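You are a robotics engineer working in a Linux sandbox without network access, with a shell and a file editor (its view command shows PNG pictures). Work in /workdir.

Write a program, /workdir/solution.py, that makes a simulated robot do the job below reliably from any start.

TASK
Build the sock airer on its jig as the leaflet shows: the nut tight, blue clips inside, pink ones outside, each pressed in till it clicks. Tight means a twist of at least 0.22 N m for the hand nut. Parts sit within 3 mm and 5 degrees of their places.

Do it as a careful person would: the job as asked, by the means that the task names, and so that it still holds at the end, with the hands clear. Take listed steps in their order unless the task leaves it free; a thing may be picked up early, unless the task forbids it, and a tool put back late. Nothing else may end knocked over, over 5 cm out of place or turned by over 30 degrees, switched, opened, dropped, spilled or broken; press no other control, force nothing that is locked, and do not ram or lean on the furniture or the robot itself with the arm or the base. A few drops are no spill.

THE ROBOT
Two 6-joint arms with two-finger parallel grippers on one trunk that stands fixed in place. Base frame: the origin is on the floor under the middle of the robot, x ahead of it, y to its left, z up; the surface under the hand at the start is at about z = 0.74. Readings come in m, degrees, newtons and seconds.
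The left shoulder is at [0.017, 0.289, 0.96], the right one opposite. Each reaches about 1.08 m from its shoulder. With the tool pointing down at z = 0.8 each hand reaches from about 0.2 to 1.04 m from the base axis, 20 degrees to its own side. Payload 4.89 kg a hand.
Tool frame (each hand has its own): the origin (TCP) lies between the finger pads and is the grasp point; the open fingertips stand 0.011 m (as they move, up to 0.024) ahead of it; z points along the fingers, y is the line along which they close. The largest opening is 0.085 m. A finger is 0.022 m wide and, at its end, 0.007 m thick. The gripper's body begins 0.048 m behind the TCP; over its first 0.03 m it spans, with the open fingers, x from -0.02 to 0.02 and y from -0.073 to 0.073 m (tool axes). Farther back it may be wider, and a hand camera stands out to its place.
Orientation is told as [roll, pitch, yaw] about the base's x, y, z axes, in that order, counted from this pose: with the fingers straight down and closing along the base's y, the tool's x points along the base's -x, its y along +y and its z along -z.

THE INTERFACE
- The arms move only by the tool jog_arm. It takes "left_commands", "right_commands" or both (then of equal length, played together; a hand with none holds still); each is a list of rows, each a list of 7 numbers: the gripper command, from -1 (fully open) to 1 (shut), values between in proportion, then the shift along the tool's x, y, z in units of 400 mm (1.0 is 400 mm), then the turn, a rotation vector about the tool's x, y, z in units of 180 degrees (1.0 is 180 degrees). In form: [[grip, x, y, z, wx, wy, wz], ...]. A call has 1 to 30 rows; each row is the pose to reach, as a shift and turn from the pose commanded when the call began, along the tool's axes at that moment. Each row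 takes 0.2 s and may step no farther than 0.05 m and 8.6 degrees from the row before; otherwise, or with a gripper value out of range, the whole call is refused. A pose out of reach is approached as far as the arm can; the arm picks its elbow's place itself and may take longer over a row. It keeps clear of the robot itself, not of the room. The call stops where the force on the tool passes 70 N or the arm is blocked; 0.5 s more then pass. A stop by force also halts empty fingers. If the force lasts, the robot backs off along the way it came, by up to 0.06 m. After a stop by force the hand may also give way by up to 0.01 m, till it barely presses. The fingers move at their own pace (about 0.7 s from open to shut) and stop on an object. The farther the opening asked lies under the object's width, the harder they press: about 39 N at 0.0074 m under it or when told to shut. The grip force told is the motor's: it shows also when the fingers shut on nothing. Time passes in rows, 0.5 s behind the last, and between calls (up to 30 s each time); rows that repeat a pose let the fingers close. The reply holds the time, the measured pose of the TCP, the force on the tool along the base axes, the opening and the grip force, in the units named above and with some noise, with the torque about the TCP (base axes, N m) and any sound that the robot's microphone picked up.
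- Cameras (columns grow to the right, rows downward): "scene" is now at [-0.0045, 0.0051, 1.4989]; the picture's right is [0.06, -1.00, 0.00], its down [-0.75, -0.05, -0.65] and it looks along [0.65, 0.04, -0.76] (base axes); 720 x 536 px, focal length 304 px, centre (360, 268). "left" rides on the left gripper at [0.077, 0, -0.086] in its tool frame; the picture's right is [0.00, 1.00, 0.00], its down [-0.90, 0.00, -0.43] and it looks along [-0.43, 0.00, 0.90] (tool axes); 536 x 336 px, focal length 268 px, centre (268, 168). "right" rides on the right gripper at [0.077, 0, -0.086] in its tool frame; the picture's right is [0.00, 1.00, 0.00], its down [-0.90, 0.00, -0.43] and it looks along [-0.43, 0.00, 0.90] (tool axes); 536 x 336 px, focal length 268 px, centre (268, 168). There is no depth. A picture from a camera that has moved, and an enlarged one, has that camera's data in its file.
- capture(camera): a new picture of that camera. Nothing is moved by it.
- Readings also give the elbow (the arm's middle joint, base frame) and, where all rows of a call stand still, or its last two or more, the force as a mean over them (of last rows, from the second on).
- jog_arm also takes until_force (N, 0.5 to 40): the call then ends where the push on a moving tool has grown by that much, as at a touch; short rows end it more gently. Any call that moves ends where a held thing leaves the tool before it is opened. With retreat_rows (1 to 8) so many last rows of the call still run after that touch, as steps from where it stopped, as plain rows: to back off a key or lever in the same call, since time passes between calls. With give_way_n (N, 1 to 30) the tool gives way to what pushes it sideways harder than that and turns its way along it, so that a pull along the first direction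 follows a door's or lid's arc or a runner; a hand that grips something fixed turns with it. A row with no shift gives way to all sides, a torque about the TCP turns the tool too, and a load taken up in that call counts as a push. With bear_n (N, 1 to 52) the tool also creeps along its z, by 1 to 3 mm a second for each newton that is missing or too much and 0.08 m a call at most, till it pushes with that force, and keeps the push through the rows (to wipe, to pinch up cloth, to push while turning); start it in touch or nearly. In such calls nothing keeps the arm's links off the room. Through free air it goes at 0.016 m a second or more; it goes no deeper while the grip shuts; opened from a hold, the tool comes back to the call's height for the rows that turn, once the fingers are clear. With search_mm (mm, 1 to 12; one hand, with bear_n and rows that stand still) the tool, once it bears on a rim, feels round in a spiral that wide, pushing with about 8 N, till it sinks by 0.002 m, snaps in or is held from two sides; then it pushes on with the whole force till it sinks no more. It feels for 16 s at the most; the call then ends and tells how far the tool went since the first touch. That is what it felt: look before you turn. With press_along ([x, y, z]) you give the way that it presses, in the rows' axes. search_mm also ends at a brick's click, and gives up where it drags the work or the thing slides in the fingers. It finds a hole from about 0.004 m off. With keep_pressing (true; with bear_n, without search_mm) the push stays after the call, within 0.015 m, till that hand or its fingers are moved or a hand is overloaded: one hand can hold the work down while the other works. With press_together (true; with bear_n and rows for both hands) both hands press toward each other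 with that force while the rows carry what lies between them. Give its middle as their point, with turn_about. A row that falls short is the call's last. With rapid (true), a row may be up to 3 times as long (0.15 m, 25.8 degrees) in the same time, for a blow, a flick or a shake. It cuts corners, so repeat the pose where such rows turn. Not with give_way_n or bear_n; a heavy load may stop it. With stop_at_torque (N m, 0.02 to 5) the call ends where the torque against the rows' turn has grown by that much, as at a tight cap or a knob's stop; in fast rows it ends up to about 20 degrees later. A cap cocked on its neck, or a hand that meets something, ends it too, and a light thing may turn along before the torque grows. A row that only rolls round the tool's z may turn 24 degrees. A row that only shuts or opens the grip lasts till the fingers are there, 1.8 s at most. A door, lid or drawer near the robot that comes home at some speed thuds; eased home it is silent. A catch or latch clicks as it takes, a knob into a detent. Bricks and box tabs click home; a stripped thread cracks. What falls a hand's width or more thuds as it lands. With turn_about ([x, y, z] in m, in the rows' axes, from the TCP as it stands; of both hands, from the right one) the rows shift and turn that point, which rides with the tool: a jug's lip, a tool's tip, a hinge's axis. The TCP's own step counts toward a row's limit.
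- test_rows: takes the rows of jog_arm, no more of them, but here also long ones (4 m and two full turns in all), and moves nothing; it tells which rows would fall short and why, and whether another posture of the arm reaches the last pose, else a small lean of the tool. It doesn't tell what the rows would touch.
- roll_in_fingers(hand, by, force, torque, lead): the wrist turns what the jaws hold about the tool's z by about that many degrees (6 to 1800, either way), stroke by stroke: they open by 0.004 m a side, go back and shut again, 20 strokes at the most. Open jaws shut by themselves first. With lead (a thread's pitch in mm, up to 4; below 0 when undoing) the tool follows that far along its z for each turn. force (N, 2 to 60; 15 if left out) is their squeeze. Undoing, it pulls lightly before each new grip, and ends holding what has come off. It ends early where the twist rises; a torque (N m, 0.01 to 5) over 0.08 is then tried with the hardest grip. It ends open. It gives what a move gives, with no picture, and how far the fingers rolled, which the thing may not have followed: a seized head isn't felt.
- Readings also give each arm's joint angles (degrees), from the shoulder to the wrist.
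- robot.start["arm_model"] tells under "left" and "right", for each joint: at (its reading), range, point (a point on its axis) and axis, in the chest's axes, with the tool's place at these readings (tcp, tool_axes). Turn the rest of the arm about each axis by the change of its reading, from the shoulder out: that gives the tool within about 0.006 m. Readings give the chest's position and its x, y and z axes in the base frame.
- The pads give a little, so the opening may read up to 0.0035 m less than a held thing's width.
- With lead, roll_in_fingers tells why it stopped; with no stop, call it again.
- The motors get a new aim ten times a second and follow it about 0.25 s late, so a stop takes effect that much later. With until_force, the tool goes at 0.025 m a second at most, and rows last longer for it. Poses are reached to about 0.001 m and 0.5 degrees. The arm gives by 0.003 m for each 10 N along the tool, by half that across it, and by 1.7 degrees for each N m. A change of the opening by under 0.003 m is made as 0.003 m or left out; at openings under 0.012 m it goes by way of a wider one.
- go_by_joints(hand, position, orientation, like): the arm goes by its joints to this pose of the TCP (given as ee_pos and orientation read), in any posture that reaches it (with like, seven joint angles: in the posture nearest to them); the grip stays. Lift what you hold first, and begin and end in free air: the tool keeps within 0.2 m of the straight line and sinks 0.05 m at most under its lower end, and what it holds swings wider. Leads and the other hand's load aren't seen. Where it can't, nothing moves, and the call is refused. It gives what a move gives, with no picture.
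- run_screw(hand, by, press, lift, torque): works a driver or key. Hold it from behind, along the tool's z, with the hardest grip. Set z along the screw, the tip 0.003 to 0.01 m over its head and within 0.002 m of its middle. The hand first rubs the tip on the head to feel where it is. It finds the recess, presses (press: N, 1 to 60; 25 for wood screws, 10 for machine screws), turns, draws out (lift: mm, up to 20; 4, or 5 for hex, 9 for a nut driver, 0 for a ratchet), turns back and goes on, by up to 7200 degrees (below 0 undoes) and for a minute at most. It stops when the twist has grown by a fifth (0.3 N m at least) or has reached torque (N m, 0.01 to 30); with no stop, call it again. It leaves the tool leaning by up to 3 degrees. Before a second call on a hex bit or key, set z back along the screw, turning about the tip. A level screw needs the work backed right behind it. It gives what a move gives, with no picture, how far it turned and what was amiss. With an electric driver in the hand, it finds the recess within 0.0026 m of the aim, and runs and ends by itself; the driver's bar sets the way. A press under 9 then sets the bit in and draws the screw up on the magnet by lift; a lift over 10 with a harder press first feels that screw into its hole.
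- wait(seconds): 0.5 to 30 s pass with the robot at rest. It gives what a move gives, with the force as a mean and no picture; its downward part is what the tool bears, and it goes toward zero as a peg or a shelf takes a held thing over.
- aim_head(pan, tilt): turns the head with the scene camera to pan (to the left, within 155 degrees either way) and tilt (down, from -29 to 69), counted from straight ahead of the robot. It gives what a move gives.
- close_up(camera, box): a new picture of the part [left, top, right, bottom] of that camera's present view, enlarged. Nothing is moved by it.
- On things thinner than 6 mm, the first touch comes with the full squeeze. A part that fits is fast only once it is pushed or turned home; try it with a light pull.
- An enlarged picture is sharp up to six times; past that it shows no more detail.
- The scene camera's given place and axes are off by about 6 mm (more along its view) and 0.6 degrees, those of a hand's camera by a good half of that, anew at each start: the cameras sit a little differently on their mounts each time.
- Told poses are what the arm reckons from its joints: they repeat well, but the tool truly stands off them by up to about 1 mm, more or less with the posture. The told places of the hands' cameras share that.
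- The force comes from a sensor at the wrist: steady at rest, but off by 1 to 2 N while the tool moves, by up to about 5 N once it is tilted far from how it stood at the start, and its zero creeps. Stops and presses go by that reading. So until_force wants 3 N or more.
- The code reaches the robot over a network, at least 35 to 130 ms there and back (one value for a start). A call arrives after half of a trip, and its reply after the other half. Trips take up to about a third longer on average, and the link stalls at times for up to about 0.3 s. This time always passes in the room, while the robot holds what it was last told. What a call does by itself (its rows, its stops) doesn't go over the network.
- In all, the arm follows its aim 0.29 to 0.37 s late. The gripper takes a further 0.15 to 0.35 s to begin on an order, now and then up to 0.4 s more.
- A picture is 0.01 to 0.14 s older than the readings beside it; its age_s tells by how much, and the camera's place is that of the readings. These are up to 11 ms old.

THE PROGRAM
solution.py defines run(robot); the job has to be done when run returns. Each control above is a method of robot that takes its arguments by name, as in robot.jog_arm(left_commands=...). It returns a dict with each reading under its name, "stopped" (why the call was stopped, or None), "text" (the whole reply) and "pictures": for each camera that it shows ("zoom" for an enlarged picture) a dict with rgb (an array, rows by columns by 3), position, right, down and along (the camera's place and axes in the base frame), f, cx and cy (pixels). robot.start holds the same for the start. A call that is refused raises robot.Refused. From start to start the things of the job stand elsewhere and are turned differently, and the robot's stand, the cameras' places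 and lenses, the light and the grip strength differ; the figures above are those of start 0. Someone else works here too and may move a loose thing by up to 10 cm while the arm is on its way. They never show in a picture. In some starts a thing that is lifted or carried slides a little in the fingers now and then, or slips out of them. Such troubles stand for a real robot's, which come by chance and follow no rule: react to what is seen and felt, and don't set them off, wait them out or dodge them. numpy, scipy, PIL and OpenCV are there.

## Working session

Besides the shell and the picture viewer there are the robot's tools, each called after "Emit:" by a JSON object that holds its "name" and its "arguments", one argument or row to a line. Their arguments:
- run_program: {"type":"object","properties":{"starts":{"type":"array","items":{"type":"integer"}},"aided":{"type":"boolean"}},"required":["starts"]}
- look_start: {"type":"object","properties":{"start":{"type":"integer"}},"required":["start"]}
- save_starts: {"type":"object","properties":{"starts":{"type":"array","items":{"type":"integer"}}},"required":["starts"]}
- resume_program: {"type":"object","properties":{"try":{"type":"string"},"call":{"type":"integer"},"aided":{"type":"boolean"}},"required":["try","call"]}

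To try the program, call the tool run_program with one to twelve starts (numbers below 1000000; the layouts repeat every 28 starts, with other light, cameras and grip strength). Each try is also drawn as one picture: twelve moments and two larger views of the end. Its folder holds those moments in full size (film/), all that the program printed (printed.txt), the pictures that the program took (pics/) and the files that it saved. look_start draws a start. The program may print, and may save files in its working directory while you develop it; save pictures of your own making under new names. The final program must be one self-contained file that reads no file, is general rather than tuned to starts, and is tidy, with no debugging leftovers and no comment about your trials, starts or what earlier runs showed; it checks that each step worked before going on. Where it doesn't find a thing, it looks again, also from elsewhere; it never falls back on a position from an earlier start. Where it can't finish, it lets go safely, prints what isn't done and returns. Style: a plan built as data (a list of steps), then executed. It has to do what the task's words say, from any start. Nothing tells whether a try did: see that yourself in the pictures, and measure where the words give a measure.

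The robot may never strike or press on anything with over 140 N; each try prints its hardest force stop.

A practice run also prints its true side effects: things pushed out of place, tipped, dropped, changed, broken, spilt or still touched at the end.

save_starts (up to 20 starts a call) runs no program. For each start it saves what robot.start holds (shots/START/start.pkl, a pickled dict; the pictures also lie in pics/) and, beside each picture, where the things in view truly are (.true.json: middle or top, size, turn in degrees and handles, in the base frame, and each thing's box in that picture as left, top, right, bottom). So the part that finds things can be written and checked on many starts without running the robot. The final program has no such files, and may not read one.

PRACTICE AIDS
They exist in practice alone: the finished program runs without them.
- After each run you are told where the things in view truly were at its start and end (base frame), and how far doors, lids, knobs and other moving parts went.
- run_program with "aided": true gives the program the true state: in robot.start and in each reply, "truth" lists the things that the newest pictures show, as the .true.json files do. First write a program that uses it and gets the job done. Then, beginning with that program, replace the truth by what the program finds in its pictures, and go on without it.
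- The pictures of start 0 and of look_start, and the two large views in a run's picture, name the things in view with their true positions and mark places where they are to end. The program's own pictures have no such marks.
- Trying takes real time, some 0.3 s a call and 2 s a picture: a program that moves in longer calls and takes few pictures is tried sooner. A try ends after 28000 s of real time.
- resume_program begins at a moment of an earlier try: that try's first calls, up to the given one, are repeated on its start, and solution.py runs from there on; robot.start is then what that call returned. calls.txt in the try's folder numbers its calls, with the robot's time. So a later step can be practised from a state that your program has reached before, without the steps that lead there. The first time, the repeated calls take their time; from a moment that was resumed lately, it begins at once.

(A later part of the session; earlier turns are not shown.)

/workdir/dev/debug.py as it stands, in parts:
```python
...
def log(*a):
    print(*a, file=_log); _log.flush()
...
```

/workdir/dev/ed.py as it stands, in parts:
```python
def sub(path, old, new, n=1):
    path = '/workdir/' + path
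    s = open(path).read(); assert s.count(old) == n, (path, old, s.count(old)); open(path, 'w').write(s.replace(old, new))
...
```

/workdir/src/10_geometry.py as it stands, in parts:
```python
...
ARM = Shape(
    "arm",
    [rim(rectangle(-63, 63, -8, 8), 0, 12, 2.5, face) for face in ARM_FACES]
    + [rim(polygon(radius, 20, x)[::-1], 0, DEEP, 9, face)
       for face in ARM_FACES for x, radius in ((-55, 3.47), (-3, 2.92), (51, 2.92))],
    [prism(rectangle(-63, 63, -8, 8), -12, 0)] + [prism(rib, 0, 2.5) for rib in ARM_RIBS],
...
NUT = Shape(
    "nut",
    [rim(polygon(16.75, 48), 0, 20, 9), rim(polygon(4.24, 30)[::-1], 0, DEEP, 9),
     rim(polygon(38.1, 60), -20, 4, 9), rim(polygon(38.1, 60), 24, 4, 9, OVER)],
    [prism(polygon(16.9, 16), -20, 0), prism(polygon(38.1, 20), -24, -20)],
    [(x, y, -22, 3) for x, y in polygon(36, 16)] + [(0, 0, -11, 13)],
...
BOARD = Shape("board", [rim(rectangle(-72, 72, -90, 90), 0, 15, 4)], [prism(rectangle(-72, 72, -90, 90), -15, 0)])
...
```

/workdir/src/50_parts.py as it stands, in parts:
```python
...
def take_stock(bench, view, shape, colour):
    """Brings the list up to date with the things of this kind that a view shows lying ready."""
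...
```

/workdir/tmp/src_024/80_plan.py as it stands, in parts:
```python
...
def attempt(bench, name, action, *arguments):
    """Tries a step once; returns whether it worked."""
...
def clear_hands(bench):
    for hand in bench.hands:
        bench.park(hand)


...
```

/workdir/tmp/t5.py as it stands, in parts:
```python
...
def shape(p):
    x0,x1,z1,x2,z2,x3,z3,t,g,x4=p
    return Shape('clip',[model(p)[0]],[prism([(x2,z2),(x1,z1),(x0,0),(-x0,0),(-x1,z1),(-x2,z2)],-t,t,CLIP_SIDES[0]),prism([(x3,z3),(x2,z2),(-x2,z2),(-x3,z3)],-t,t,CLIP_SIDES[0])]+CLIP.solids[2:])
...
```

```bash
cd /workdir && cat src/50_parts.py src/60_handling.py
```

```text
# ---------------------------------------------------------------- finding the parts

COUNTS = {(CLIP, "pink"): 6, (CLIP, "blue"): 6, (NUT, "yellow"): 1, (ARM, "green"): 6}
FOOTPRINTS = {  # length, width and level of the patch that a lying thing makes, and the height of its top
    ARM: (0.124, 0.017, 0.008, ARM_HEIGHT),
    NUT: (0.066, 0.066, 0.004, NUT_HEIGHT),
    BOARD: (0.144, 0.180, 0.014, BOARD_HEIGHT),
}


def patches(bench, view, shape, colour, least=0.5):
    """Rough poses of the things of this kind that lie on the table."""
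    length, width, level, top = FOOTPRINTS[shape]
    plan = view.plan(colour, bench.table + level)
    return [pose((x, y, bench.table + top)) @ turn("z", yaw) for x, y, yaw in spot_patches(plan, length, width, least)]


def locate(view, shape, colour, T):
    """From a rough pose, that of a thing which is shifted or turned on its ground, and the share of its edges seen."""
    play = play_on(T[2, :3], 20, 10)
    if shape is BOARD:
        T = view.best_of(shape, colour, spread(T, span(12, 3), span(12, 3), yaws=span(6, 2)), 3 * MM)
    T, seen = fit([view], shape, colour, T, play, 5 * MM)
    if shape is ARM and tilt_of(T) < 1:
        guesses = [view.best_of(shape, colour, spread(T @ turn("z", yaw), span(45, 1)), 1 * MM) for yaw in (0, 180)]
        T, seen = best_seen(fit([view], shape, colour, guess, play, 1.8 * MM) for guess in guesses)
    return T, seen


def stands_at(view, colour, T):
    """Whether the view shows a clip of this colour at this pose."""
    return lookup(view.mask(colour), view.project(apply(T, CLIP_HEAD))[None]).mean() > 0.5


def look_at(bench, place, distance=0.32, pointing=-UP, reach=None):
    """A hand's view of a place, enlarged to this reach round it if one is given."""
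    ring, hand = np.c_[polygon(1, 8), np.zeros(8)], bench.nearer_hand(place)
    bench.go(hand, bench.viewpoint(hand, place + 0.05 * ring, distance, pointing=pointing))
    hand.grip(FULL_OPENING)
    return hand.snap(None if reach is None else place + reach * ring)


def take_stock(bench, view, shape, colour):
    """Brings the list up to date with the things of this kind that a view shows lying ready."""
    view = view.behind(bench.solids([part for part in bench.parts if not part.fixed]))
    for T in patches(bench, view, shape, colour):
        T, seen = locate(view, shape, colour, T)
        new, olds = Part(shape, colour, T), bench.loose(shape, colour)
        if seen < 0.6 or view.shows(new.points).mean() < (0.75 if shape is BOARD else 0.55):
            continue
        if all(apart(old.pose, T)[0] > 0.012 for old in olds):
            bench.ground = cv2.convexHull(np.float32([*bench.ground, *new.points[:, :2]]))[:, 0]
            bench.parts = [part for part in bench.parts if shape is ARM or part not in olds] + [new]
            if shape is BOARD:
                bench.parts = [part for part in bench.parts if part.shape is not CLIP or part.fixed or part.fallen]
                bench.parts += [Part(CLIP, tint, seat) for seat in T @ BOARD_SEATS for tint in CLIP_HOLES
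                                if stands_at(view, tint, seat)]


def accounted_for(bench, colour, margin):
    """Solids round the known parts of this colour."""
    return [solid for part in bench.parts if part.colour == colour for solid in part.shape.solids_at(part.pose, margin)]


def strays(bench, view, colour, margin):
    """The places, on the table or on the jig, at which a view shows this colour though no known part is there."""
    view, eye = view.behind(bench.solids(bench.parts) + accounted_for(bench, colour, margin)), view.camera[:3, 3]
    for x, y in spot_blotches(view.plan(colour, bench.table + 0.008)):
        place = np.array([[x, y, bench.table + 0.008]])
        if hidden(place, eye, JIG.solids_at(bench.jig.pose))[0]:
            place = view.on_level(view.project(place), bench.jig.pose[2, 3] + 0.008)
        yield place[0]


def carve(bench, views, colour, place):
    """The points of the largest unknown lump round a place that has this colour from all sides."""
    levels = np.arange(bench.table + 0.002, bench.table + 0.16, 0.003) - place[2]
    grid = place + np.stack(np.meshgrid(span(0.1, 0.003), span(0.1, 0.003), levels), -1)
    points, known = grid.reshape(-1, 3), accounted_for(bench, colour, 2 * MM)
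    coloured = np.array([lookup(view.mask(colour), view.project(grid.reshape(-1, len(levels), 3))).ravel() > 0.5
                         for view in views])
    votes, likely = np.zeros(len(points)), np.flatnonzero(coloured.sum(0) >= 2)
    for view, has in zip(views, coloured[:, likely]):
        explained = hidden(view.on_level(view.project(points[likely]), bench.table), view.camera[:3, 3], known)
        votes[likely] += view.shows(points[likely]) * np.where(has, ~explained, -len(views))
    labels, count = ndimage.label((votes >= 2).reshape(grid.shape[:3]), np.ones((3, 3, 3)))
    return grid[labels == np.bincount(labels.ravel())[1:].argmax() + 1] if count else points[:0]


def principal_pose(points):
    """A pose in the middle of the points, with x along their length."""
    axes = np.linalg.svd(points - points.mean(0), full_matrices=False)[2].T
    axes[:, 2] = np.cross(axes[:, 0], axes[:, 1])
    return pose(axes @ np.percentile(points @ axes, (2, 98), axis=0).mean(0), axes)


def ribs_seen(views, T):
    """How much more of an arm's ribs the views show at this pose than a plain face would."""
    matches = [view.match(RIBS, "green", T, 0.3 * MM) for view in views]
    return sum((np.abs(view.misses(found, T)) < 1.5).sum() - 0.28 * found[3] for view, found in zip(views, matches))


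def make_out(views, shape, colour, lump):
    """The pose, in any posture, of the part that makes this lump, and the share of its edges seen."""
    seen_as, own, found = principal_pose(lump), inv(principal_pose(shape.edges[:, :3])), []
    clearest = max(views, key=lambda view: view.shows(lump).sum() * np.ptp(view.project(lump), axis=0).max())
    for end, roll in itertools.product((0, 180), range(0, 180, 30)):
        poses = spread(seen_as @ turn("YX", (end, roll)), span(30, 1), span(4, 2), span(4, 2)) @ own
        T, _ = fit(views, shape, colour, clearest.best_of(shape, colour, poses, 1.5 * MM), [20] * 6, 6 * MM)
        found.append(fit(views, shape, colour, T, [20] * 6, 3 * MM))
    T, seen = best_seen(each for each in found if apply(each[0], shape.points)[:, 2].min() > lump[:, 2].min() - 0.012)
    if shape is ARM and seen:
        T = max((T @ face for face in ARM_FACES), key=lambda T: ribs_seen(views, T))
    return T, seen


def examine(bench, shape, colour, place):
    """Looks at a place from five sides for a part that has come to lie there."""
    views = []
    for tilt, heading in ((0, 0), (35, 0), (35, 90), (35, 180), (35, 270)):
        views.append(look_at(bench, place, 0.26, leaning(tilt, heading), 0.09).behind(bench.solids(margin=1 * MM)))
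    lump = carve(bench, views, colour, place)
    T, seen = make_out(views, shape, colour, lump) if len(lump) > 30 else (None, 0)
    if seen > 0.6:
        part = Part(shape, colour, levelled(T) if tilt_of(T) < 3 else T)
        height = T[2, 3] - bench.table - (BOARD_HEIGHT + CLIP_HEIGHT if shape is CLIP else FOOTPRINTS[shape][3])
        part.fallen = tilt_of(T) >= 3 or abs(height) > 3 * MM
        part.pose = part.pose if part.fallen else raised(part.pose, -height)
        bench.parts.append(part)


def places_to_look(bench, shape, colour):
    """Where a part went missing, where the head sees this colour, then round the jig, then all over the table."""
    level = bench.table + 0.012
    yield from (np.r_[place, level] for place in bench.lost[:2])
    view = bench.head_view()
    if shape is CLIP:
        yield from (T[:3, 3] for T in patches(bench, view.behind(JIG.solids_at(bench.jig.pose)), BOARD, "wood", 0.25)[:2])
    for place in strays(bench, view, colour, 0.015):
        if all(np.linalg.norm(part.points - place, axis=1).min() > 0.025 for part in bench.loose(shape, colour)):
            yield place
    for heading in (0, 50, -50, 100, -100, 150, -150):
        yield apply(pose((*bench.jig.pose[:2, 3], level)) @ turn("z", heading), (0.23, 0, 0))
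    yield from np.array(list(itertools.product((0.5, 0.8), (0.5, 0.25, -0.25, -0.5), [level])))


def search(bench, shape, colour, anyhow):
    """Looks about until all parts of this kind are known: lying ready, or anyhow. Returns whether they are."""
    def missing():
        return sum((part.shape, part.colour) == (shape, colour) for part in bench.parts) < COUNTS[shape, colour]

    places = places_to_look(bench, shape, colour)
    while missing():
        place = next(places, None)
        if place is None:
            return False
        with contextlib.suppress(NoWay):
            view = look_at(bench, place)
            if not anyhow:
                take_stock(bench, view)
            for spot in strays(bench, view, colour, 4 * MM) if anyhow else ():
                if missing():
                    examine(bench, shape, colour, spot)
    return True


def find_parts(bench):
    for shape, colour in COUNTS:
        if not (search(bench, shape, colour, False) or search(bench, shape, colour, True)):
            raise Trouble(f"a {colour} {shape.name} is not to be found")


# ---------------------------------------------------------------- choosing grasps

SLACK = 12 * MM  # how much wider than a part the fingers open
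RISE = 34 * MM   # how far over a part or a seat the hand stops to look
DETOUR = 35      # the cost of laying a part down on the way; a degree of lean costs 1

# A way to take a part and, once chosen, where to; it is final if the part is built in from it.
Grasp = namedtuple("Grasp", "cost part hand tool hold width final goal", defaults=[None])


def cost_of(grasp):
    return grasp.cost if grasp else np.inf


def holds_on(shape, T, final):
    """Ways to hold a part that lies at T: their cost, its width and the tool's pose in the part's axes.

    To be built in, a part is held from above, across its y and not by an end.
    """
    sides = [side for side in SIDES_UP[:1 if final else None] if tilt_of(T @ side) < 50]
    for side, yaw in itertools.product(sides, range(0, 360, min(shape.symmetry, 180 if final else 90))):
        axes = side @ turn("z", yaw)
        length, width, height = shape.handle[np.abs(axes[:3, :3]).argmax(0)]
        floor = shift(z=-shape.handle[2] / 2) @ axes @ shift(z=max(2 * MM - height / 2, height / 2 - 21 * MM))
        grips = [x for x in shape.grips if width < 0.04 and abs(x) < (0.03 if final else length / 2 + 3 * MM)]
        for (rank, x), lean in itertools.product(enumerate(grips), span(shape.lean if final else 54, 6)):
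            over = 6 * np.cos(np.radians(lean)) + 11 * abs(np.sin(np.radians(lean)))
            G = floor @ shift(x, 0, over * MM) @ turn("y", lean) @ DOWNWARD @ shift(z=6 * MM - FINGERTIP)
            key_unseen, grazing = shape.key[0] * G[0, 0] < 0, max(0, -lean - 18)
            yield 3 * rank + final * (15 * key_unseen + 3 * grazing), width, G


def strain(hand, T):
    """What a tool's pose costs in lean and stretch; it is infinite where the hand cannot work."""
    if T[2, 2] > -0.55 or not hand.reaches(T, 0.006) or not hand.reaches(raised(T, RISE), 0.004):
        return np.inf
    lean = 180 - tilt_of(T)
    return lean / 2 + max(0, lean - 45) + 150 * max(0, 0.06 - hand.spare_reach(T))


def squeeze(bench, hand, T, opening, solids):
    """What the narrowness of the way down to a tool's pose costs; it is infinite where the hand does not pass."""
    body = hand.body(T, opening)
    gap = bench.gap(np.vstack([body + (0, 0, height, 0) for height in np.arange(4 * MM, 0.1, 0.012)]), solids)
    return 10 * max(0, 5 - gap / MM) if gap > 1.5 * MM else np.inf


def grasps(bench, part, T, final):
    """All ways in which a hand could take the part if it lay at T."""
    solids, found = bench.solids([part]), []
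    for (cost, width, G), hand in itertools.product(holds_on(part.shape, T, final), bench.hands):
        cost += strain(hand, T @ G) + 10 * apart(hand.pose, T)[0]
        if cost < np.inf:
            found.append(Grasp(cost + squeeze(bench, hand, T @ G, width + SLACK, solids), part, hand, T @ G, inv(G), width, final))
    return [grasp for grasp in found if grasp.cost < np.inf]


def best_grasp(bench, candidates, goal):
    """Of grasps on one part, the best for putting it at the goal, or None."""
    options, best = [], None
    for grasp in candidates:
        for yaw in range(0, 360, grasp.part.shape.symmetry):
            end = goal @ turn("z", yaw)
            hand, T = grasp.hand, end @ inv(grasp.hold)
            effort = strain(hand, T) + 0.01 * abs(hand.roll(grasp.tool) - hand.roll(T))
            options.append(grasp._replace(cost=grasp.cost + effort, goal=end))
    solids = bench.solids([grasp.part for grasp in candidates[:1]])
    for grasp in sorted(options, key=cost_of):
        if grasp.cost >= cost_of(best):
            break
        narrow = squeeze(bench, grasp.hand, grasp.goal @ inv(grasp.hold), grasp.width + SLACK, solids)
        best = min(best, grasp._replace(cost=grasp.cost + narrow), key=cost_of)
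    return best


def on_ground(bench, T, beyond=0.0):
    """Whether a pose is among the places where things were seen to lie, or no farther beyond them than this."""
    return cv2.pointPolygonTest(bench.ground, T[:2, 3], True) > -beyond


def remoteness(place):
    """How far a place is from where both hands work best."""
    return np.hypot(place[0] - 0.5, place[1])


def table_places(bench, part, sides):
    """For each of these sides up, a dozen poses at which the part can rest on the table, clear of all else."""
    solids = bench.solids([part]) + JIG.solids_at(bench.jig.pose, 0.045)
    spots = sorted(itertools.product(np.arange(0.4, 0.9, 0.04), span(0.6, 0.04)), key=remoteness)
    for side in sides:
        rest = shift(z=bench.table - apply(side, part.shape.edges[:, :3])[:, 2].min()) @ side
        poses = (shift(*spot) @ turn("z", yaw) @ rest for spot in spots for yaw in range(0, 360, 90))
        yield from itertools.islice((T for T in poses if on_ground(bench, T)
                                     and clearance(balls_at(T, part.shape.balls), solids) > 0.02), 12)


def ready_places(bench, part):
    """Poses at which the part can wait the right way up: on the table or, for a clip, in the board."""
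    if part.shape is not CLIP:
        return table_places(bench, part, SIDES_UP[:1])
    return [T for board in bench.loose(BOARD, "wood") for T in board.pose @ BOARD_SEATS
            if clearance(balls_at(T, CLIP.balls), bench.solids([part, board])) > 0.005]


def choose_grasp(bench, parts, goal):
    """The first grasp on the cheapest way of one of these parts to the goal, or None.

    The way is direct, or has a stop the right way up; a fallen part may need a stop on another side before that.
    """
    best = None
    for part in parts:
        if cost_of(best) > 15:
            best = min(best, best_grasp(bench, grasps(bench, part, part.pose, True), goal), key=cost_of)
    for part in parts:
        firsts = grasps(bench, part, part.pose, False) if cost_of(best) > DETOUR + 25 else []
        for place in ready_places(bench, part) if firsts else ():
            first = best_grasp(bench, firsts, place)
            second = first and best_grasp(bench, grasps(bench, part, place, True), goal)
            if second:
                best = min(best, first._replace(cost=first.cost + DETOUR + second.cost), key=cost_of)
        for sides in (SIDES_UP[1:3], SIDES_UP[3:]) if part.fallen and part.shape is not NUT else ():
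            best = best or min((best_grasp(bench, firsts, place) for place in table_places(bench, part, sides)),
                               key=cost_of, default=None)
    return best


# ---------------------------------------------------------------- handling

def holds(hand):
    return hand.width > 0.006


def confirm(bench, hand, part):
    """Measures the part under the hand anew; returns whether it lies about where it was thought to."""
    view = hand.snap(part.points).behind(bench.solids([part]))
    T, seen = locate(view, part.shape, part.colour, part.pose)
    distance, angle = apart(T, part.pose)
    if seen > 0.45 and distance < 0.006 and angle < 12:
        part.pose = T
        return True
    bench.forget(part)
    return False


def pick(bench, grasp):
    """Takes a part as chosen, unless a last look shows that it has been moved."""
    part, hand, bench.grasp = grasp.part, grasp.hand, grasp
    hand.grip(grasp.width + SLACK)
    bench.go(hand, raised(grasp.tool, RISE))
    if not confirm(bench, hand, part):
        return
    hand.settle(raised(part.pose @ inv(grasp.hold), RISE), (0, 0, FINGERTIP))
    if hand.feel(-UP * RISE, 5, 3 * MM):
        hand.move(raised(hand.pose, 1 * MM))
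    if hand.pose[2, 3] - grasp.tool[2, 3] < 3.5 * MM:
        hand.grip(0)
    if abs(hand.width - grasp.width) > 3.5 * MM:
        hand.grip(grasp.width + SLACK)
        hand.move(raised(hand.pose, RISE), 0.008)
        bench.forget(part)
        raise Trouble(f"the fingers did not get the {part}")
    offset = apply(inv(hand.pose), part.pose[:3, 3]) - grasp.hold[:3, 3]
    hand.load, hand.hold = part, pose(offset * (1, 0, 1)) @ grasp.hold
    if hand.feel(UP * 0.016, 15, 5 * MM):
        raise Trouble(f"the {part} did not come up")


def measure_hold(hand, view):
    """Measures how the part lies in the fingers: as it was thought to, a little slid, or far off."""
    shape, expected, pads = hand.load.shape, hand.load_pose, hand.pose @ shift(z=FINGERTIP - 0.008)
    if not holds(hand):
        raise Trouble(f"the {hand.load} is no longer in the fingers")
    colour, enough = (None, 0.6) if shape is CLIP else (hand.load.colour, 0.7)
    play = play_on(hand.hold[1, :3], 3, 2, 0.4)
    if shape is CLIP and abs(hand.hold[1, 1]) > 0.9:  # seen nearly end on, a shift down looks like one to the side
        play = np.array((0.15, 0.5, 0.3, 0.3, 0.12, 0.1))

    def slid(pitches, across, down, freedom):
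        turned = spread(pads, pitches=pitches) @ inv(pads) @ expected
        steps = [pose((x * unit(pads[:3, 0] * (1, 1, 0)) - z * UP) * MM) for x in across for z in down]
        guess = view.best_of(shape, colour, np.concatenate([step @ turned for step in steps]), 0.6 * MM)
        return fit([view], shape, colour, guess, play + freedom, 1.8 * MM)

    T, seen = fit([view], shape, colour, expected, play, 1.8 * MM)
    others = [slid([0], [0], np.arange(0, 10, 0.5), 0)]
    if max(seen, others[0][1]) < enough + 0.1:
        others += [slid(pitch + span(8, 2), span(16, 1), span(10, 1), 1) for pitch in span(32, 16)]
    if best_seen(others)[1] > seen + 0.12:
        T, seen = best_seen(others)
    if seen < enough:
        raise Trouble(f"the {hand.load} is not made out in the fingers")
    hand.hold = inv(hand.pose) @ T


def past_load(bench, hand, view, T, base):
    """The view with the hand's load, at the tool's pose T, and all that stands on the base in its way."""
    beneath = [base, bench.jig, *bench.loose(BOARD, "wood")]
    return view.behind(bench.solids(beneath, 1.5 * MM) + hand.load.shape.solids_at(T @ hand.hold, 1.5 * MM))


def lookout(bench, hand, base, over, marks):
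    """The free pose nearest to the one over a seat from which the camera sees a good share of these marks."""
    axes = unit(over[:3, :2].T * (1, 1, 0))
    steps = sorted(itertools.product(np.arange(-0.08, 0.03, 0.02), span(0.04, 0.02)), key=np.linalg.norm)
    poses = [T for T in (pose(step @ axes) @ over for step in steps) if hand.reaches(T) and bench.room(hand, [T]) > 0.006]
    shown = [past_load(bench, hand, hand.outlook(T), T, base).shows(marks).sum() for T in poses]
    return next((T for T, count in zip(poses, shown) if count >= 0.6 * max(shown)), over)


def line_up(bench, hand, base, seat, height):
    """Looks at the held part and at its seat on the base, and brings it to this height over the seat."""
    part, over = hand.load, raised(base.pose @ seat @ inv(hand.hold), RISE)
    rims = apply(base.pose, base.shape.edges[base.shape.edges[:, 8] > 0.5, :3])
    marks = rims[np.linalg.norm(rims - apply(base.pose @ seat, part.shape.key), axis=1) < (0.03 if base.shape is ARM else 0.08)]
    outlook = lookout(bench, hand, base, over, marks)
    bench.go(hand, outlook)
    view = hand.snap(np.vstack([marks, apply(hand.load_pose, part.shape.points)]), 0.006)
    measure_hold(hand, view)
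    view, guess = past_load(bench, hand, view, hand.pose, base), base.pose
    if base.shape is ARM:
        guess = view.best_of(ARM, base.colour, [bench.swung(guess, angle) for angle in span(4, 0.25)], 0.5 * MM)
    T, seen = fit([view], base.shape, base.colour, guess, KNOWN)
    if seen > 0.5:
        base.pose = T
    seated = base.pose @ seat @ inv(hand.hold)
    if apart(hand.pose, raised(seated, RISE))[0] > 0.012:
        bench.go(hand, raised(seated, RISE))
    hand.settle(raised(seated, height), apply(hand.hold, part.shape.key))


def engage(bench, hand, base, seat, brink, drop):
    """Lowers the held part toward its seat until it is at least drop below the brink.

    A clip that stops on the brink feels round for its hole; failing that, the part is lifted and aimed anew.
    """
    for aside in ((0, 0), (0, 0), (1.2, 0), (-1.2, 0), (0, 0.8), (0, -0.8)):
        line_up(bench, hand, base, seat @ shift(*np.multiply(aside, MM)), brink + 5 * MM)
        if not hand.feel(-UP * (brink + 0.016), 4, 0.8 * MM) or not holds(hand):
            raise Trouble(f"the {hand.load} does not meet its seat")
        high = hand.load_pose[2, 3] - (base.pose @ seat)[2, 3]
        if high < brink - drop or hand.load.shape is CLIP and hand.find_hole():
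            return
        hand.move(raised(hand.pose, RISE - high), 0.008)
    raise Trouble(f"the {hand.load} stops {high / MM:.0f} mm over its seat")


def release(hand):
    """Lets go of the part where it is and lifts the fingers clear of it."""
    hand.load.pose = hand.load_pose
    hand.grip(hand.width + SLACK)
    hand.load = None
    hand.move(raised(hand.pose, RISE), 0.008)


def set_down(bench, hand, goal):
    """Puts the held part on the table, or a clip into the board."""
    part = hand.load
    part.fallen = tilt_of(goal) > 1
    if part.shape is CLIP and not part.fallen:
        engage(bench, hand, Part(SOCKET, "wood", raised(goal, -CLIP_HEIGHT)), shift(z=CLIP_HEIGHT), CLIP_STUD, 5 * MM)
    else:
        bench.go(hand, raised(goal @ inv(hand.hold), RISE))
        measure_hold(hand, hand.snap(apply(hand.load_pose, part.shape.points)))
        hand.settle(raised(goal @ inv(hand.hold), 0.008))
        hand.feel(-UP * 0.016, 4, 1 * MM)
    release(hand)
    part.pose = goal
    confirm(bench, hand, part)


def put_aside(bench, hand):
    """Frees the hand: neatly if that can be done, else by lowering the part, as it hangs, to the bare table."""
    part = hand.load
    held = [bench.grasp._replace(hold=hand.hold)]
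    neat = min((best_grasp(bench, held, place) for place in ready_places(bench, part)), key=cost_of, default=None)
    if neat:
        with contextlib.suppress(Trouble):
            set_down(bench, hand, neat.goal)
    if hand.load and holds(hand):
        places = table_places(bench, part, [pose(axes=hand.load_pose[:3, :3])])
        rough = min((best_grasp(bench, held, raised(place, RISE)) for place in places), key=cost_of, default=None)
        if rough:
            bench.go(hand, rough.goal @ inv(rough.hold))
        hand.feel(-UP * (hand.pose[2, 3] - bench.table), 4)
        release(hand)
        bench.forget(part)


def fingertip_on(point, axes):
    """The pose with these axes at which the shut fingers' lowest point is at this point, and that lowest point."""
    lowest = (-np.clip(0.07 * axes[2, 0], -0.01, 0.01), 0, FINGERTIP)
    return pose(point - axes[:3, :3] @ lowest, axes[:3, :3]), lowest


def drag(bench, part):
    """Drags a part that cannot be taken where it lies to a freer place, under the shut fingertips, if that can be done."""
    solids, balls, touches = bench.solids([part]), balls_at(part.pose, part.shape.balls), []
    for hand, ball, heading, lean in itertools.product(bench.hands, balls, range(0, 360, 30), span(45, 15)):
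        T, _ = fingertip_on(ball[:3] + UP * ball[3], turn("ZY", (heading, lean)) @ DOWNWARD)
        if strain(hand, T) < np.inf and ball[2] < bench.table + 0.015:
            touches.append((strain(hand, T) + squeeze(bench, hand, T, 0, solids) + 100 * apart(T, part.pose)[0], hand, T))
    touches = sorted((touch for touch in touches if touch[0] < np.inf), key=lambda touch: touch[0])
    goals = [shift(*step) @ part.pose for radius in (0.06, 0.1) for step in polygon(radius, 12)]
    for goal in sorted(goals, key=lambda T: remoteness(T[:3, 3]) + 2 * apart(T, part.pose)[0]):
        way = [pose((goal - part.pose)[:3, 3] * k) for k in np.linspace(0, 1, 12)]
        free = clearance(np.vstack([balls_at(step, balls) for step in way[1:]]), solids) >= min(3 * MM, clearance(balls, solids))
        if not (free and on_ground(bench, goal, 0.04) and min(map(cost_of, grasps(bench, part, goal, False) + [None])) < 30):
            continue
        for _, hand, T in touches[:40]:
            if all(strain(hand, step @ T) + squeeze(bench, hand, step @ T, 0, solids) < np.inf for step in way):
                hand.grip(0)
                bench.go(hand, raised(T, 0.015))
                if hand.feel(-UP * 0.026, 4, 1 * MM):
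                    hand.play([step @ raised(hand.pose, -3 * MM) for step in way], until_force=20)
                hand.move(raised(hand.pose, RISE), 0.008)
                part.pose = goal
                bench.forget(part)
                return True
    return False


def fetch(bench, shape, colour, goal):
    """Takes a loose part, a fallen one first, so that it can be put at the goal; returns the hand and the goal's turn."""
    for _ in range(8):
        search(bench, shape, colour, anyhow=True)
        parts = sorted(bench.loose(shape, colour), key=lambda part: apart(part.pose, goal)[0])
        if not parts:
            raise Trouble(f"a {colour} {shape.name} is not to be found")
        grasp = choose_grasp(bench, [part for part in parts if part.fallen], goal) or choose_grasp(bench, parts, goal)
        if grasp:
            pick(bench, grasp)
            if grasp.hand.load and grasp.final:
                return grasp.hand, inv(goal) @ grasp.goal
            if grasp.hand.load:
                set_down(bench, grasp.hand, grasp.goal)
        elif not any(drag(bench, part) for part in parts):
            break
    raise Trouble(f"no hand can take the {colour} {shape.name} to its place")
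```

```bash
cd /workdir && cat src/70_steps.py src/80_plan.py; cat dev/debug.py; cat dev/build.sh dev/ed.py
```

```text
# ---------------------------------------------------------------- the steps

NUT_SEAT = shift(z=ARM_HEIGHT + NUT_HEIGHT)
NUT_TORQUE = 0.3  # N m, a safe margin over the 0.22 that is asked for


def arm_seat(slot):
    return SLOTS[slot] @ shift(PIN_RADIUS - PIN_HOLE, 0, ARM_HEIGHT)


def fit_arm(bench, slot):
    """Puts an arm on a pin of the hub."""
    seat = arm_seat(slot)
    hand, _ = fetch(bench, ARM, "green", bench.jig.pose @ seat)
    arm = hand.load
    engage(bench, hand, bench.jig, seat, PIN_HEIGHT, 7 * MM)
    release(hand)
    view = hand.snap(arm.points).behind(bench.solids([arm]))
    arm.pose, seen = fit([view], ARM, "green", bench.jig.pose @ seat, play_on(UP, 20, 10))
    if seen < 0.6 or apart(arm.pose, bench.jig.pose @ seat)[0] > 3 * MM:
        bench.forget(arm)
        raise Trouble("the arm does not lie in its place")
    arm.fixed, bench.built["arm", slot] = True, arm


def roll_nut(bench, hand, degrees):
    """Turns the nut between the fingers, lets go and measures its height; returns whether it met the torque."""
    nut, hand.load = bench.built["nut"], None
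    for _ in range(int(np.ceil(abs(degrees) / 900))):
        stopped = hand.order(bench.robot.roll_in_fingers, hand=hand.name, by=int(np.clip(degrees, -900, 900)),
                             lead=NUT_PITCH * np.sign(degrees), torque=NUT_TORQUE if degrees > 0 else 2 * NUT_TORQUE)
        if stopped:
            break
    hand.opening = hand.width
    hand.grip(NUT.width + SLACK)
    hand.move(raised(hand.pose, 0.04), 0.008)
    view = hand.snap(nut.points, 0.012)
    guess = view.best_of(NUT, "yellow", spread(bench.jig.pose @ NUT_SEAT, zs=range(-2, 16)), 1.5 * MM)
    T, seen = fit([view], NUT, "yellow", guess, (2, 2, 5, 2, 2, 0.01), 4 * MM)
    if seen < 0.5:
        raise Trouble("the nut is not made out on the stud")
    nut.pose = T
    return "torque" in (stopped or "")


def start_nut(bench):
    """Sets the nut on the stud and gives it its first turn."""
    if "nut" not in bench.built:
        hand, way = fetch(bench, NUT, "yellow", bench.jig.pose @ NUT_SEAT)
        nut = hand.load
        engage(bench, hand, bench.jig, NUT_SEAT @ way, STUD_HEIGHT - ARM_HEIGHT, 3.5 * MM)
        nut.pose, nut.fixed, bench.built["nut"] = hand.load_pose, True, nut
        roll_nut(bench, hand, 360)


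def turn_nut(bench, degrees):
    """Takes the nut on the stud anew and turns it; returns whether it met the torque."""
    knob = bench.built["nut"].pose[2, 3] - NUT.handle[2]
    place = np.r_[bench.jig.pose[:2, 3], knob + FINGERTIP + 3 * MM]
    hand = bench.nearer_hand(place)
    over = hand.posed(place + UP * 0.025, -UP, 0)
    hand.grip(NUT.width + SLACK)
    bench.go(hand, over)
    hand.settle(over)
    hand.feel(-UP * 0.025, 5, 3 * MM)
    return roll_nut(bench, hand, degrees)


def tighten_nut(bench):
    """Runs the nut down on the arms until it takes the torque; one that sticks on the way is turned back."""
    tight = turn_nut(bench, 4500)
    high = bench.built["nut"].pose[2, 3] - (bench.jig.pose @ NUT_SEAT)[2, 3]
    if tight and high > 2 * MM:
        turn_nut(bench, -360)
    if not tight or high > 2 * MM:
        raise Trouble(f"the nut is {'stuck' if tight else 'loose'}, {high / MM:.0f} mm over the arms")


def survey(bench):
    """Measures all arms from above; returns the view and how far the airer is turned from its place."""
    arms = [bench.built["arm", slot] for slot in range(6)]
    points = np.vstack([part.points for part in bench.built.values()])
    hand = bench.nearer_hand(points.mean(0))
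    bench.go(hand, bench.viewpoint(hand, points, 0.36))
    hand.grip(FULL_OPENING)
    view = hand.snap(points, 0.015)
    angles = []
    for slot, arm in zip(SLOTS, arms):
        clear = view.behind(bench.solids([arm, bench.jig], 2 * MM))
        guess = clear.best_of(ARM, "green", [bench.swung(arm.pose, angle) for angle in span(6, 0.5)], 1 * MM)
        T, seen = fit([clear], ARM, "green", guess, (0.01, 2, 0.01, 0.01, 0.01, 0.1))
        if seen > 0.6:
            arm.pose = T
            angles.append(bearing(apply(inv(bench.home @ slot) @ T, (0.03, 0, 0))))
    if len(angles) < 3:
        raise Trouble("the arms are not made out on the jig")
    return view, np.mean(angles)


def square_up(bench):
    """The hub has some play in the jig: pushes an arm until the airer is turned as the hub was found."""
    gap = 0.01
    _, angle = survey(bench)
    for _ in range(4):
        if abs(angle) < 0.3:
            return
        spots = [bench.built["arm", slot].pose @ shift(0.024, 0, FINGERTIP - 0.008) @ turn("z", yaw) @ DOWNWARD
                 for slot in range(6) for yaw in (0, 180)]
        hand = bench.nearer_hand(bench.jig.pose[:3, 3])
        astride = max(spots, key=lambda T: hand.spare_reach(T) - 1e-3 * abs(hand.roll(T)))
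        hand.grip(ARM.width + 2 * gap)
        bench.go(hand, raised(astride, 0.07))
        if not hand.feel(-UP * 0.07, 5, 4 * MM):
            swing = bench.swung(astride, -angle)[:3, 3] - astride[:3, 3]
            hand.feel(astride[:3, 3] - hand.pose[:3, 3] + swing + unit(swing) * (gap + 0.8 * MM), 5, 1 * MM)
            hand.move(astride)
        hand.move(raised(hand.pose, 0.07))
        _, angle = survey(bench)
    if abs(angle) > 0.7:
        raise Trouble(f"the airer stands {angle:.1f} degrees askew")


def clicked(hand):
    return "snap" in hand.heard or "click" in hand.heard


def press_till_click(hand, depth):
    for force in (24, 32, 40):
        if not clicked(hand):
            hand.feel(-UP * depth, force, 1 * MM)


def press_home(bench, clip):
    """Pushes on a clip with the shut fingertips, which can bear harder than a grip."""
    hand = bench.grasp.hand
    over, lowest = fingertip_on(clip.pose[:3, 3] + UP * 0.006, clip.pose @ inv(bench.grasp.hold))
    bench.go(hand, raised(over, 0.006))
    hand.grip(0)
    hand.settle(over, lowest)
    press_till_click(hand, 0.06)
    hand.move(raised(over, 0.01))
    if not clicked(hand):
        raise Trouble(f"the {clip} does not click")


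def fit_clip(bench, colour, slot):
    """Sets a clip in its hole and presses it till it clicks."""
    arm, seat = bench.built["arm", slot], shift(CLIP_HOLES[colour], 0, CLIP_HEIGHT)
    if (colour, slot) not in bench.built:
        hand, way = fetch(bench, CLIP, colour, arm.pose @ seat)
        clip, hand.heard = hand.load, ""
        engage(bench, hand, arm, seat @ way, CLIP_STUD, 5 * MM)
        press_till_click(hand, 0.022)
        release(hand)
        clip.pose = arm.pose @ seat @ way
        if not clicked(hand) and not confirm(bench, hand, clip):
            raise Trouble(f"the {clip} does not stand in its hole")
        clip.fixed, bench.built[colour, slot] = True, clip
    if not clicked(bench.grasp.hand):
        press_home(bench, bench.built[colour, slot])


def check_clips(bench):
    """Looks whether each hole has its clip."""
    view, _ = survey(bench)
    for (colour, x), slot in itertools.product(CLIP_HOLES.items(), range(6)):
        bench.built[colour, slot].pose = bench.built["arm", slot].pose @ shift(x, 0, CLIP_HEIGHT)
    for clip in (part for part in bench.built.values() if part.shape is CLIP):
        in_sight = view.behind(bench.solids([clip], 3 * MM)).shows(apply(clip.pose, CLIP_HEAD)).all()
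        if in_sight and not stands_at(view, clip.colour, clip.pose):
            raise Trouble(f"a {clip} is not seen in its place")


# ---------------------------------------------------------------- the plan

PLAN = (
    [("find the jig", find_jig)]
    + [(f"calibrate the {side} camera", calibrate, side) for side in ("left", "right")]
    + [("measure the leaflet", measure_leaflet), ("find the parts", find_parts)]
    + [(f"fit arm {slot + 1}", fit_arm, slot) for slot in range(6)]
    + [("start the nut", start_nut), ("tighten the nut", tighten_nut), ("square up the airer", square_up)]
    + [(f"fit {colour} clip {slot + 1}", fit_clip, colour, slot) for colour in ("blue", "pink") for slot in range(6)]
    + [("square up the airer again", square_up)]
)
ATTEMPTS = 4


def recover(bench):
    """After a trouble: notes a part that a hand has lost, and puts aside one that it still holds."""
    for hand in bench.hands:
        hand.pause()
        if hand.load and holds(hand):
            put_aside(bench, hand)
        if hand.load:
            hand.load.pose = (hand.load.pose + hand.load_pose) / 2
            bench.forget(hand.load)
            hand.load = None


def attempt(bench, name, action, *arguments):
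    """Tries a step once; returns whether it worked."""
    try:
        action(bench, *arguments)
    except Trouble as trouble:
        print(f"{name}: {trouble}")
        return False
    return True


def clear_hands(bench):
    for hand in bench.hands:
        bench.park(hand)


def run(robot):
    bench = Bench(robot)
    for number, step in enumerate(PLAN):
        for _ in range(ATTEMPTS):
            if attempt(bench, *step):
                break
            any(attempt(bench, "free the hands", recover) for _ in range(ATTEMPTS))
        else:
            attempt(bench, "clear the hands", clear_hands)
            print("Not done:", ", ".join(step[0] for step in PLAN[number:]))
            return
    clear_hands(bench)
    print("The airer is built.")


# ---- development hooks
import pickle, time
np.set_printoptions(suppress=True, precision=2, linewidth=200)
DBG = dict(n=0, views=[], fits=[], quiet=False)
_log = open('log.txt', 'w')
def log(*a):
    print(*a, file=_log); _log.flush()
def fmt(T):
    return '[%.1f %.1f %.1f | %.2f %.2f %.2f]' % (*(T[:3, 3] * 1000), *Rotation.from_matrix(T[:3, :3]).as_euler('xyz', degrees=True))
_vinit = View.__init__
def _init(self, picture, *a, **k):
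    _vinit(self, picture, *a, **k); self.picture = picture
View.__init__ = _init
_fit = fit
def fit(views, shape, colour, T, play, *a, **k):
    R, seen = _fit(views, shape, colour, T, play, *a, **k)
    if len(views) > 1: return R, seen
    _record(views[0], shape, colour, T, play, a, k, R, seen)
    return R, seen
def _record(self, shape, colour, T, play, a, k, R, seen):
    DBG['n'] += 1
    pts = self.edges(shape, R)[0]
    log('  fit', DBG['n'], shape.name, colour, fmt(R), 'seen %.2f of %d' % (seen, len(pts)), 'f %.0f' % self.f)
    if not any(v is self.picture for v in DBG['views']): DBG['views'].append(self.picture)
    DBG['fits'].append(dict(n=DBG['n'], picture=self.picture, grey=self.grey, camera=self.camera, blockers=self.blockers, shape=shape.name, colour=colour, T=T, play=play, a=a, k=k, R=R, seen=seen))
_make_out = make_out
def make_out(views, shape, colour, lump):
    R, seen = _make_out(views, shape, colour, lump)
    log('MAKE_OUT', shape.name, len(lump), fmt(principal_pose(lump)), '->', fmt(R), 'seen %.2f' % seen)
    for v in views: _record(v, shape, colour, R, None, (), {}, R, seen)
    near(R[:3, 3])
    return R, seen
def near(p):
    for t in DBG.get('truth') or []:
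        if np.linalg.norm(np.subtract(t['centre'], p)) < 0.045: log('   TRUTH', t['name'], t['centre'], t['yaw'], 'tilt', t.get('tilt'), t['foot_top_z'])
_play = Hand.play
def _play2(self, path, **o):
    r = _play(self, path, **o)
    if DBG['quiet'] and not r: return r
    extra = [l for l in self.reading['text'].split('\n') if not l.startswith(('t:', 'left_', 'right_', 'left j', 'right j', 'chest', 'head'))]
    log('    t%.1f' % self.reading['t'], self.name[0], len(path), o or '', self.read('ee_pos'), self.read('orientation'), 'F', self.read('ft_force'), 'w', self.read('grip_width'), self.read('finger_force'), ' | '.join(extra)[:400].replace("the force on the tool changed by as much as was asked; the commanded pose now lies on the row's line, as far along as the tool got", 'touch'))
    return r
Hand.play = _play2
_settle = Hand.settle
def _settle2(self, goal, key=(0, 0, 0)):
    n = self.robot.calls; DBG['quiet'] = True
    try: _settle(self, goal, key)
    finally: DBG['quiet'] = False
    log('    settle x%d' % (self.robot.calls - n), self.read('ee_pos'), self.read('orientation'), 'key err', 1000 * (apply(self.pose, key) - apply(goal, key)), 'ang %.2f' % apart(self.pose, goal)[1])
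Hand.settle = _settle2
_solve = solve_mount
def solve_mount(views, poses, level=None):
    j, m = _solve(views, poses, level); log('MOUNT jig', fmt(j), 'err', fmt(inv(CAMERA_MOUNT) @ m), len(views)); return j, m
def _wrap(name, before=None, after=None):
    f = globals()[name]
    def g(*a, **k):
        if before: log(name.upper(), before(*a, **k))
        r = f(*a, **k)
        if after: log(name.upper(), '->', after(r, *a, **k))
        return r
    globals()[name] = g
_wrap('take_stock', after=lambda r, b, v: ' '.join('%s%d' % (c[0] + s.name[0], len(b.loose(s, c))) for s, c in [*COUNTS, (BOARD, 'wood')]))
def fmt_grasp(g):
    return 'cost %.0f %s %s at %s tool %s hold %s rolls %.0f %.0f spare %.3f %.3f' % (g.cost, g.hand.name, g.part, fmt(g.part.pose), fmt(g.tool @ DOWNWARD), fmt(g.hold @ DOWNWARD), g.hand.roll(g.tool), g.hand.roll(g.goal @ inv(g.hold)), g.hand.spare_reach(g.tool), g.hand.spare_reach(g.goal @ inv(g.hold)))
_wrap('choose_grasp', after=lambda r, *a, **k: r and fmt_grasp(r) + ('' if r.final else ' STAGED ' + fmt(r.goal)))
_wrap('drag', before=lambda b, p: fmt(p.pose), after=lambda r, b, p: '%s %s' % (r, fmt(p.pose)))
_wrap('put_aside', before=lambda b, h: str(h.load))
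_wrap('press_home', before=lambda b, c: str(c))
_wrap('examine', before=lambda b, s, c, p: '%s %s' % (c, p * 1000))
_wrap('measure_leaflet', before=lambda b: b.leaflet is not None and fmt(b.leaflet), after=lambda r, b: '%s %s' % (b.leaflet is not None and fmt(b.leaflet), b.doubt))
_wrap('carve', after=lambda r, *a: len(r))
_wrap('lookout', after=lambda r, b, h, base, over, m: 1000 * apply(inv(over), r[:3, 3]))
_wrap('measure_hold', before=None, after=lambda r, h, *a: fmt(h.hold @ DOWNWARD) + ' key %s' % (apply(h.hold, h.load.shape.key) * 1000))
_wrap('pick', after=lambda r, b, g: 'moved' if not g.hand.load else fmt(g.hand.hold @ DOWNWARD) + ' key %s' % (apply(g.hand.hold, g.part.shape.key) * 1000))
_wrap('line_up', after=lambda r, b, h, base, seat, *a: 'in seat frame %s key err %s' % (fmt(inv(base.pose @ seat) @ h.pose @ h.hold), 1000 * (apply(inv(base.pose @ seat) @ h.pose @ h.hold, h.load.shape.key) - h.load.shape.key)))
_wrap('engage', after=lambda r, b, h, base, seat, *a: fmt(inv(base.pose @ seat) @ h.pose @ h.hold))
_wrap('survey', after=lambda r, b: '%.2f ' % r[1] + ' '.join(fmt(inv(b.home @ arm_seat(k)) @ b.built['arm', k].pose) for k in range(6)))
def odd():
    for t in DBG.get('truth') or []:
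        if t.get('tilt', 0) > 2 or .748 < t['foot_top_z'][0] < .816 or t['foot_top_z'][0] > .823: log('   TRUTH', t['name'], t['centre'], t['yaw'], 'tilt', t.get('tilt'), t['foot_top_z'])
_tinit = Trouble.__init__
def _t2(self, *a):
    _tinit(self, *a); log('TROUBLE', *a); odd()
Trouble.__init__ = _t2
import io, zlib, base64
_CK = {}
_CLS = dict(Grasp=Grasp, Bench=Bench, Hand=Hand, Part=Part, View=View, **{'S' + s.name: s for s in list(globals().values()) if isinstance(s, Shape)})
class _Robot:
    def __init__(self, robot): self._r = robot; self.calls = globals().get('CKPT_CALL', 0)
    def __getattr__(self, name):
        f = getattr(self._r, name)
        if name in ('start', 'Refused'): return f
        def g(**k):
            self.calls += 1
            r = f(**k)
            if name not in ('jog_arm', 'capture', 'close_up', 'wait', 'aim_head'):
                log('    CALL', name, k, ' | '.join(l for l in r['text'].split('\n') if not l.startswith(('t:', 'left_', 'right_', 'left j', 'right j', 'chest', 'head'))), *[r.get(k.get('hand', 'left') + '_' + w) for w in ('ee_pos', 'orientation', 'ft_force', 'wrist_torque', 'grip_width')])
            if r.get('truth'): DBG['truth'] = r['truth']
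            return r
        return g
def checkpoint(bench, label):
    class P(pickle.Pickler):
        def persistent_id(self, o):
            if isinstance(o, _Robot): return 'robot'
            if isinstance(o, np.ndarray) and o.size > 100000: return ('zeros', o.shape)
            for k, v in _CLS.items():
                if v is o: return k
    f = io.BytesIO(); P(f, protocol=2).dump(bench)
    _CK[bench.robot.calls] = (label, zlib.compress(f.getvalue())); log('CHECKPOINT', bench.robot.calls, label)
    pickle.dump(_CK, open('checkpoints.pkl', 'wb'))
def restore(robot):
    class U(pickle.Unpickler):
        def persistent_load(self, k):
            return robot if k == 'robot' else np.zeros(k[1], np.float32) if isinstance(k, tuple) else _CLS[k]
    bench = U(io.BytesIO(zlib.decompress(base64.b64decode(CKPT)))).load()
    r = robot.wait(seconds=0.5)
    for h in bench.hands: h.reading = r
    return bench
def final_truth(robot):
    b = DBG.get('bench')
    if not (b and DBG.get('truth') and b.home is not None): return
    robot.capture(camera='scene')
    rows = []
    for t in DBG['truth']:
        p = apply(inv(b.home), t['centre']); k = int(np.round(bearing(p) / 60)) % 6
        q = apply(inv(SLOTS[k]), p) * 1000; yaw = (t['yaw'] - bearing((b.home @ SLOTS[k])[:3, 0]) + 90) % 180 - 90
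        rows.append((t['name'], round(q[0] / 20), k, '%s%d(%.0f %.1f %.0f y%.0f t%s)' % (t['name'][-4:].strip(), k, *q, yaw, t.get('tilt', 0))))
    log('FINAL', ' '.join(r[-1] for r in sorted(rows)))
def _step(name, action):
    def g(b, *a):
        DBG['bench'] = b
        checkpoint(b, name); return action(b, *a)
    return g
PLAN = [(s[0], _step(s[0], globals()[s[1].__name__]), *s[2:]) for s in PLAN]
_run = run
def run(robot):
    robot = _Robot(robot)
    t0 = time.time(); c0 = time.process_time()
    try:
        _run(robot)
        final_truth(robot)
    except Exception as e:
        import traceback; log(traceback.format_exc()); print('CRASH', repr(e))
    finally:
        log('REAL %.0f s, cpu %.0f s' % (time.time() - t0, time.process_time() - c0))
        for p in DBG['views']:
            if 'png' not in p: p['png'] = cv2.imencode('.jpg', p['rgb'][..., ::-1], [cv2.IMWRITE_JPEG_QUALITY, 96, cv2.IMWRITE_JPEG_SAMPLING_FACTOR, cv2.IMWRITE_JPEG_SAMPLING_FACTOR_444])[1]
        slim = {id(p): {k: v for k, v in p.items() if k != 'rgb'} for p in DBG['views']}
        pickle.dump([dict(f, picture=slim[id(f['picture'])], blockers=[b.astype(np.float32) for b in f['blockers']]) for f in DBG['fits']], open('fits.pkl', 'wb'))
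#!/bin/sh
# build.sh [try-file] : development build
cd /workdir && cat src/*.py $1 dev/debug.py > solution.py && python -m py_compile solution.py && python -m pyflakes solution.py 2>/dev/null | head
def sub(path, old, new, n=1):
    path = '/workdir/' + path
    s = open(path).read(); assert s.count(old) == n, (path, old, s.count(old)); open(path, 'w').write(s.replace(old, new))
def between(path, a, b, new):
    path = '/workdir/' + path
    s = open(path).read(); assert s.count(a) == 1, (a, s.count(a)); i = s.index(a); j = len(s) if b is None else s.index(b, i + 1)
    open(path, 'w').write(s[:i] + new + s[j:])
G, V, H, B, P, K, S = ['src/' + n for n in ('10_geometry.py', '20_vision.py', '30_hand.py', '40_bench.py', '50_parts.py', '60_handling.py', '70_steps.py')]
```

```bash
cd /workdir && cat > tmp/e.py <<'EOF'
import sys; sys.path.insert(0,'dev')
from ed import *
sub(P, """            if not anyhow:
                take_stock(bench, view)
""", """            for kind in ((BOARD, "wood"), (NUT, "yellow"), (ARM, "green"))[:2 if anyhow else 3]:
                take_stock(bench, view, *kind)
""")
sub('dev/debug.py', "after=lambda r, b, v: ' '.join(", "after=lambda r, b, v, *a: ' '.join(")
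sub('dev/debug.py', """    log('MAKE_OUT', shape.name""", """    if R is None:
        log('MAKE_OUT nothing', len(lump)); return R, seen
    log('MAKE_OUT', shape.name""")
sub('src/80_plan.py', """    + [("square up the airer again", square_up)]
""", """    + [("square up the airer again", square_up), ("check the clips", check_clips)]
""")
sub('src/80_plan.py', """    clear_hands(bench)
    print("The airer is built.")""", """    attempt(bench, "clear the hands", clear_hands)
    print("The airer is built.")""")
EOF
python tmp/e.py && dev/build.sh && cat dev/sum.py
```

```text
import sys,re,glob
# sum.py run-prefix : short account of each try
for d in sorted(glob.glob('/workdir/runs/%s*'%sys.argv[1]), key=lambda d:int(d.split('start')[-1])):
    try: L=open(d+'/log.txt').read().split('\n')
    except FileNotFoundError: print(d,'no log'); continue
    step=''; out=[]; picks=0; lines=0; snaps=[]; ff=[]; sv=[]
    def flush():
        if picks>1 or lines>1: out.append('%s: %dp %dl'%(step,picks,lines))
    for l in L:
        if l.startswith('CHECKPOINT'):
            flush(); step=l[11:].replace('fit ','').replace('clip ',''); picks=lines=0
        elif l.startswith('PICK ->'): picks+=1
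        elif l.startswith('LINE_UP ->'): lines+=1
        elif l.startswith('TROUBLE'): out.append('%s !! %s'%(step,re.sub(r'the \w+ hand did not get where it was sent: |; the commanded.*','',l[8:])[:90]))
        elif l.startswith(('DRAG ->','PUT_ASIDE','PRESS_HOME')): out.append('%s %s'%(step,l[:14]))
        elif l.startswith('MAKE_OUT'): out.append('%s found %s'%(step,l.split('->')[1]))
        elif 'STAGED' in l: out.append('%s staged'%step)
        elif l.startswith('SURVEY'): sv.append(l.split()[2])
        elif l.startswith('Traceback'): out.append('CRASH')
        m=re.search(r"until_force': (\d+).*heard: snap",l)
        if m: snaps.append(m[1])
        elif 'heard' in l: out.append('%s %s'%(step,re.search(r'heard[^|]*',l)[0][:30]))
        m=re.search(r" w 0\.01[0-9]+ ([\d.]+)",l)
        if m: ff.append(float(m[1]))
    print(d.split('/')[-1],'last:',step,'| grip %.0f'%(sorted(ff)[len(ff)//2] if ff else 0),'| snaps',' '.join(snaps),'| survey',' '.join(sv),'|',L[-2])
    for o in out: print('    ',o)
```

```bash
cd /workdir && grep -n "take_stock" src/*.py dev/debug.py | cut -c1-160 && grep -n "check the clips" src/80_plan.py && ls runs | tail -5 && python -m py_compile solution.py && echo ok
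```

```text
src/50_parts.py:43:def take_stock(bench, view, shape, colour):
src/50_parts.py:160:                take_stock(bench, view, *kind)
dev/debug.py:66:_wrap('take_stock', after=lambda r, b, v, *a: ' '.join('%s%d' % (c[0] + s.name[0], len(b.loose(s, c))) for s, c in [*COUNTS, (BOARD, 'wood')]))
10:    + [("square up the airer again", square_up), ("check the clips", check_clips)]
024_start4
024_start5
024_start7
024_start9
025_start4
ok
```

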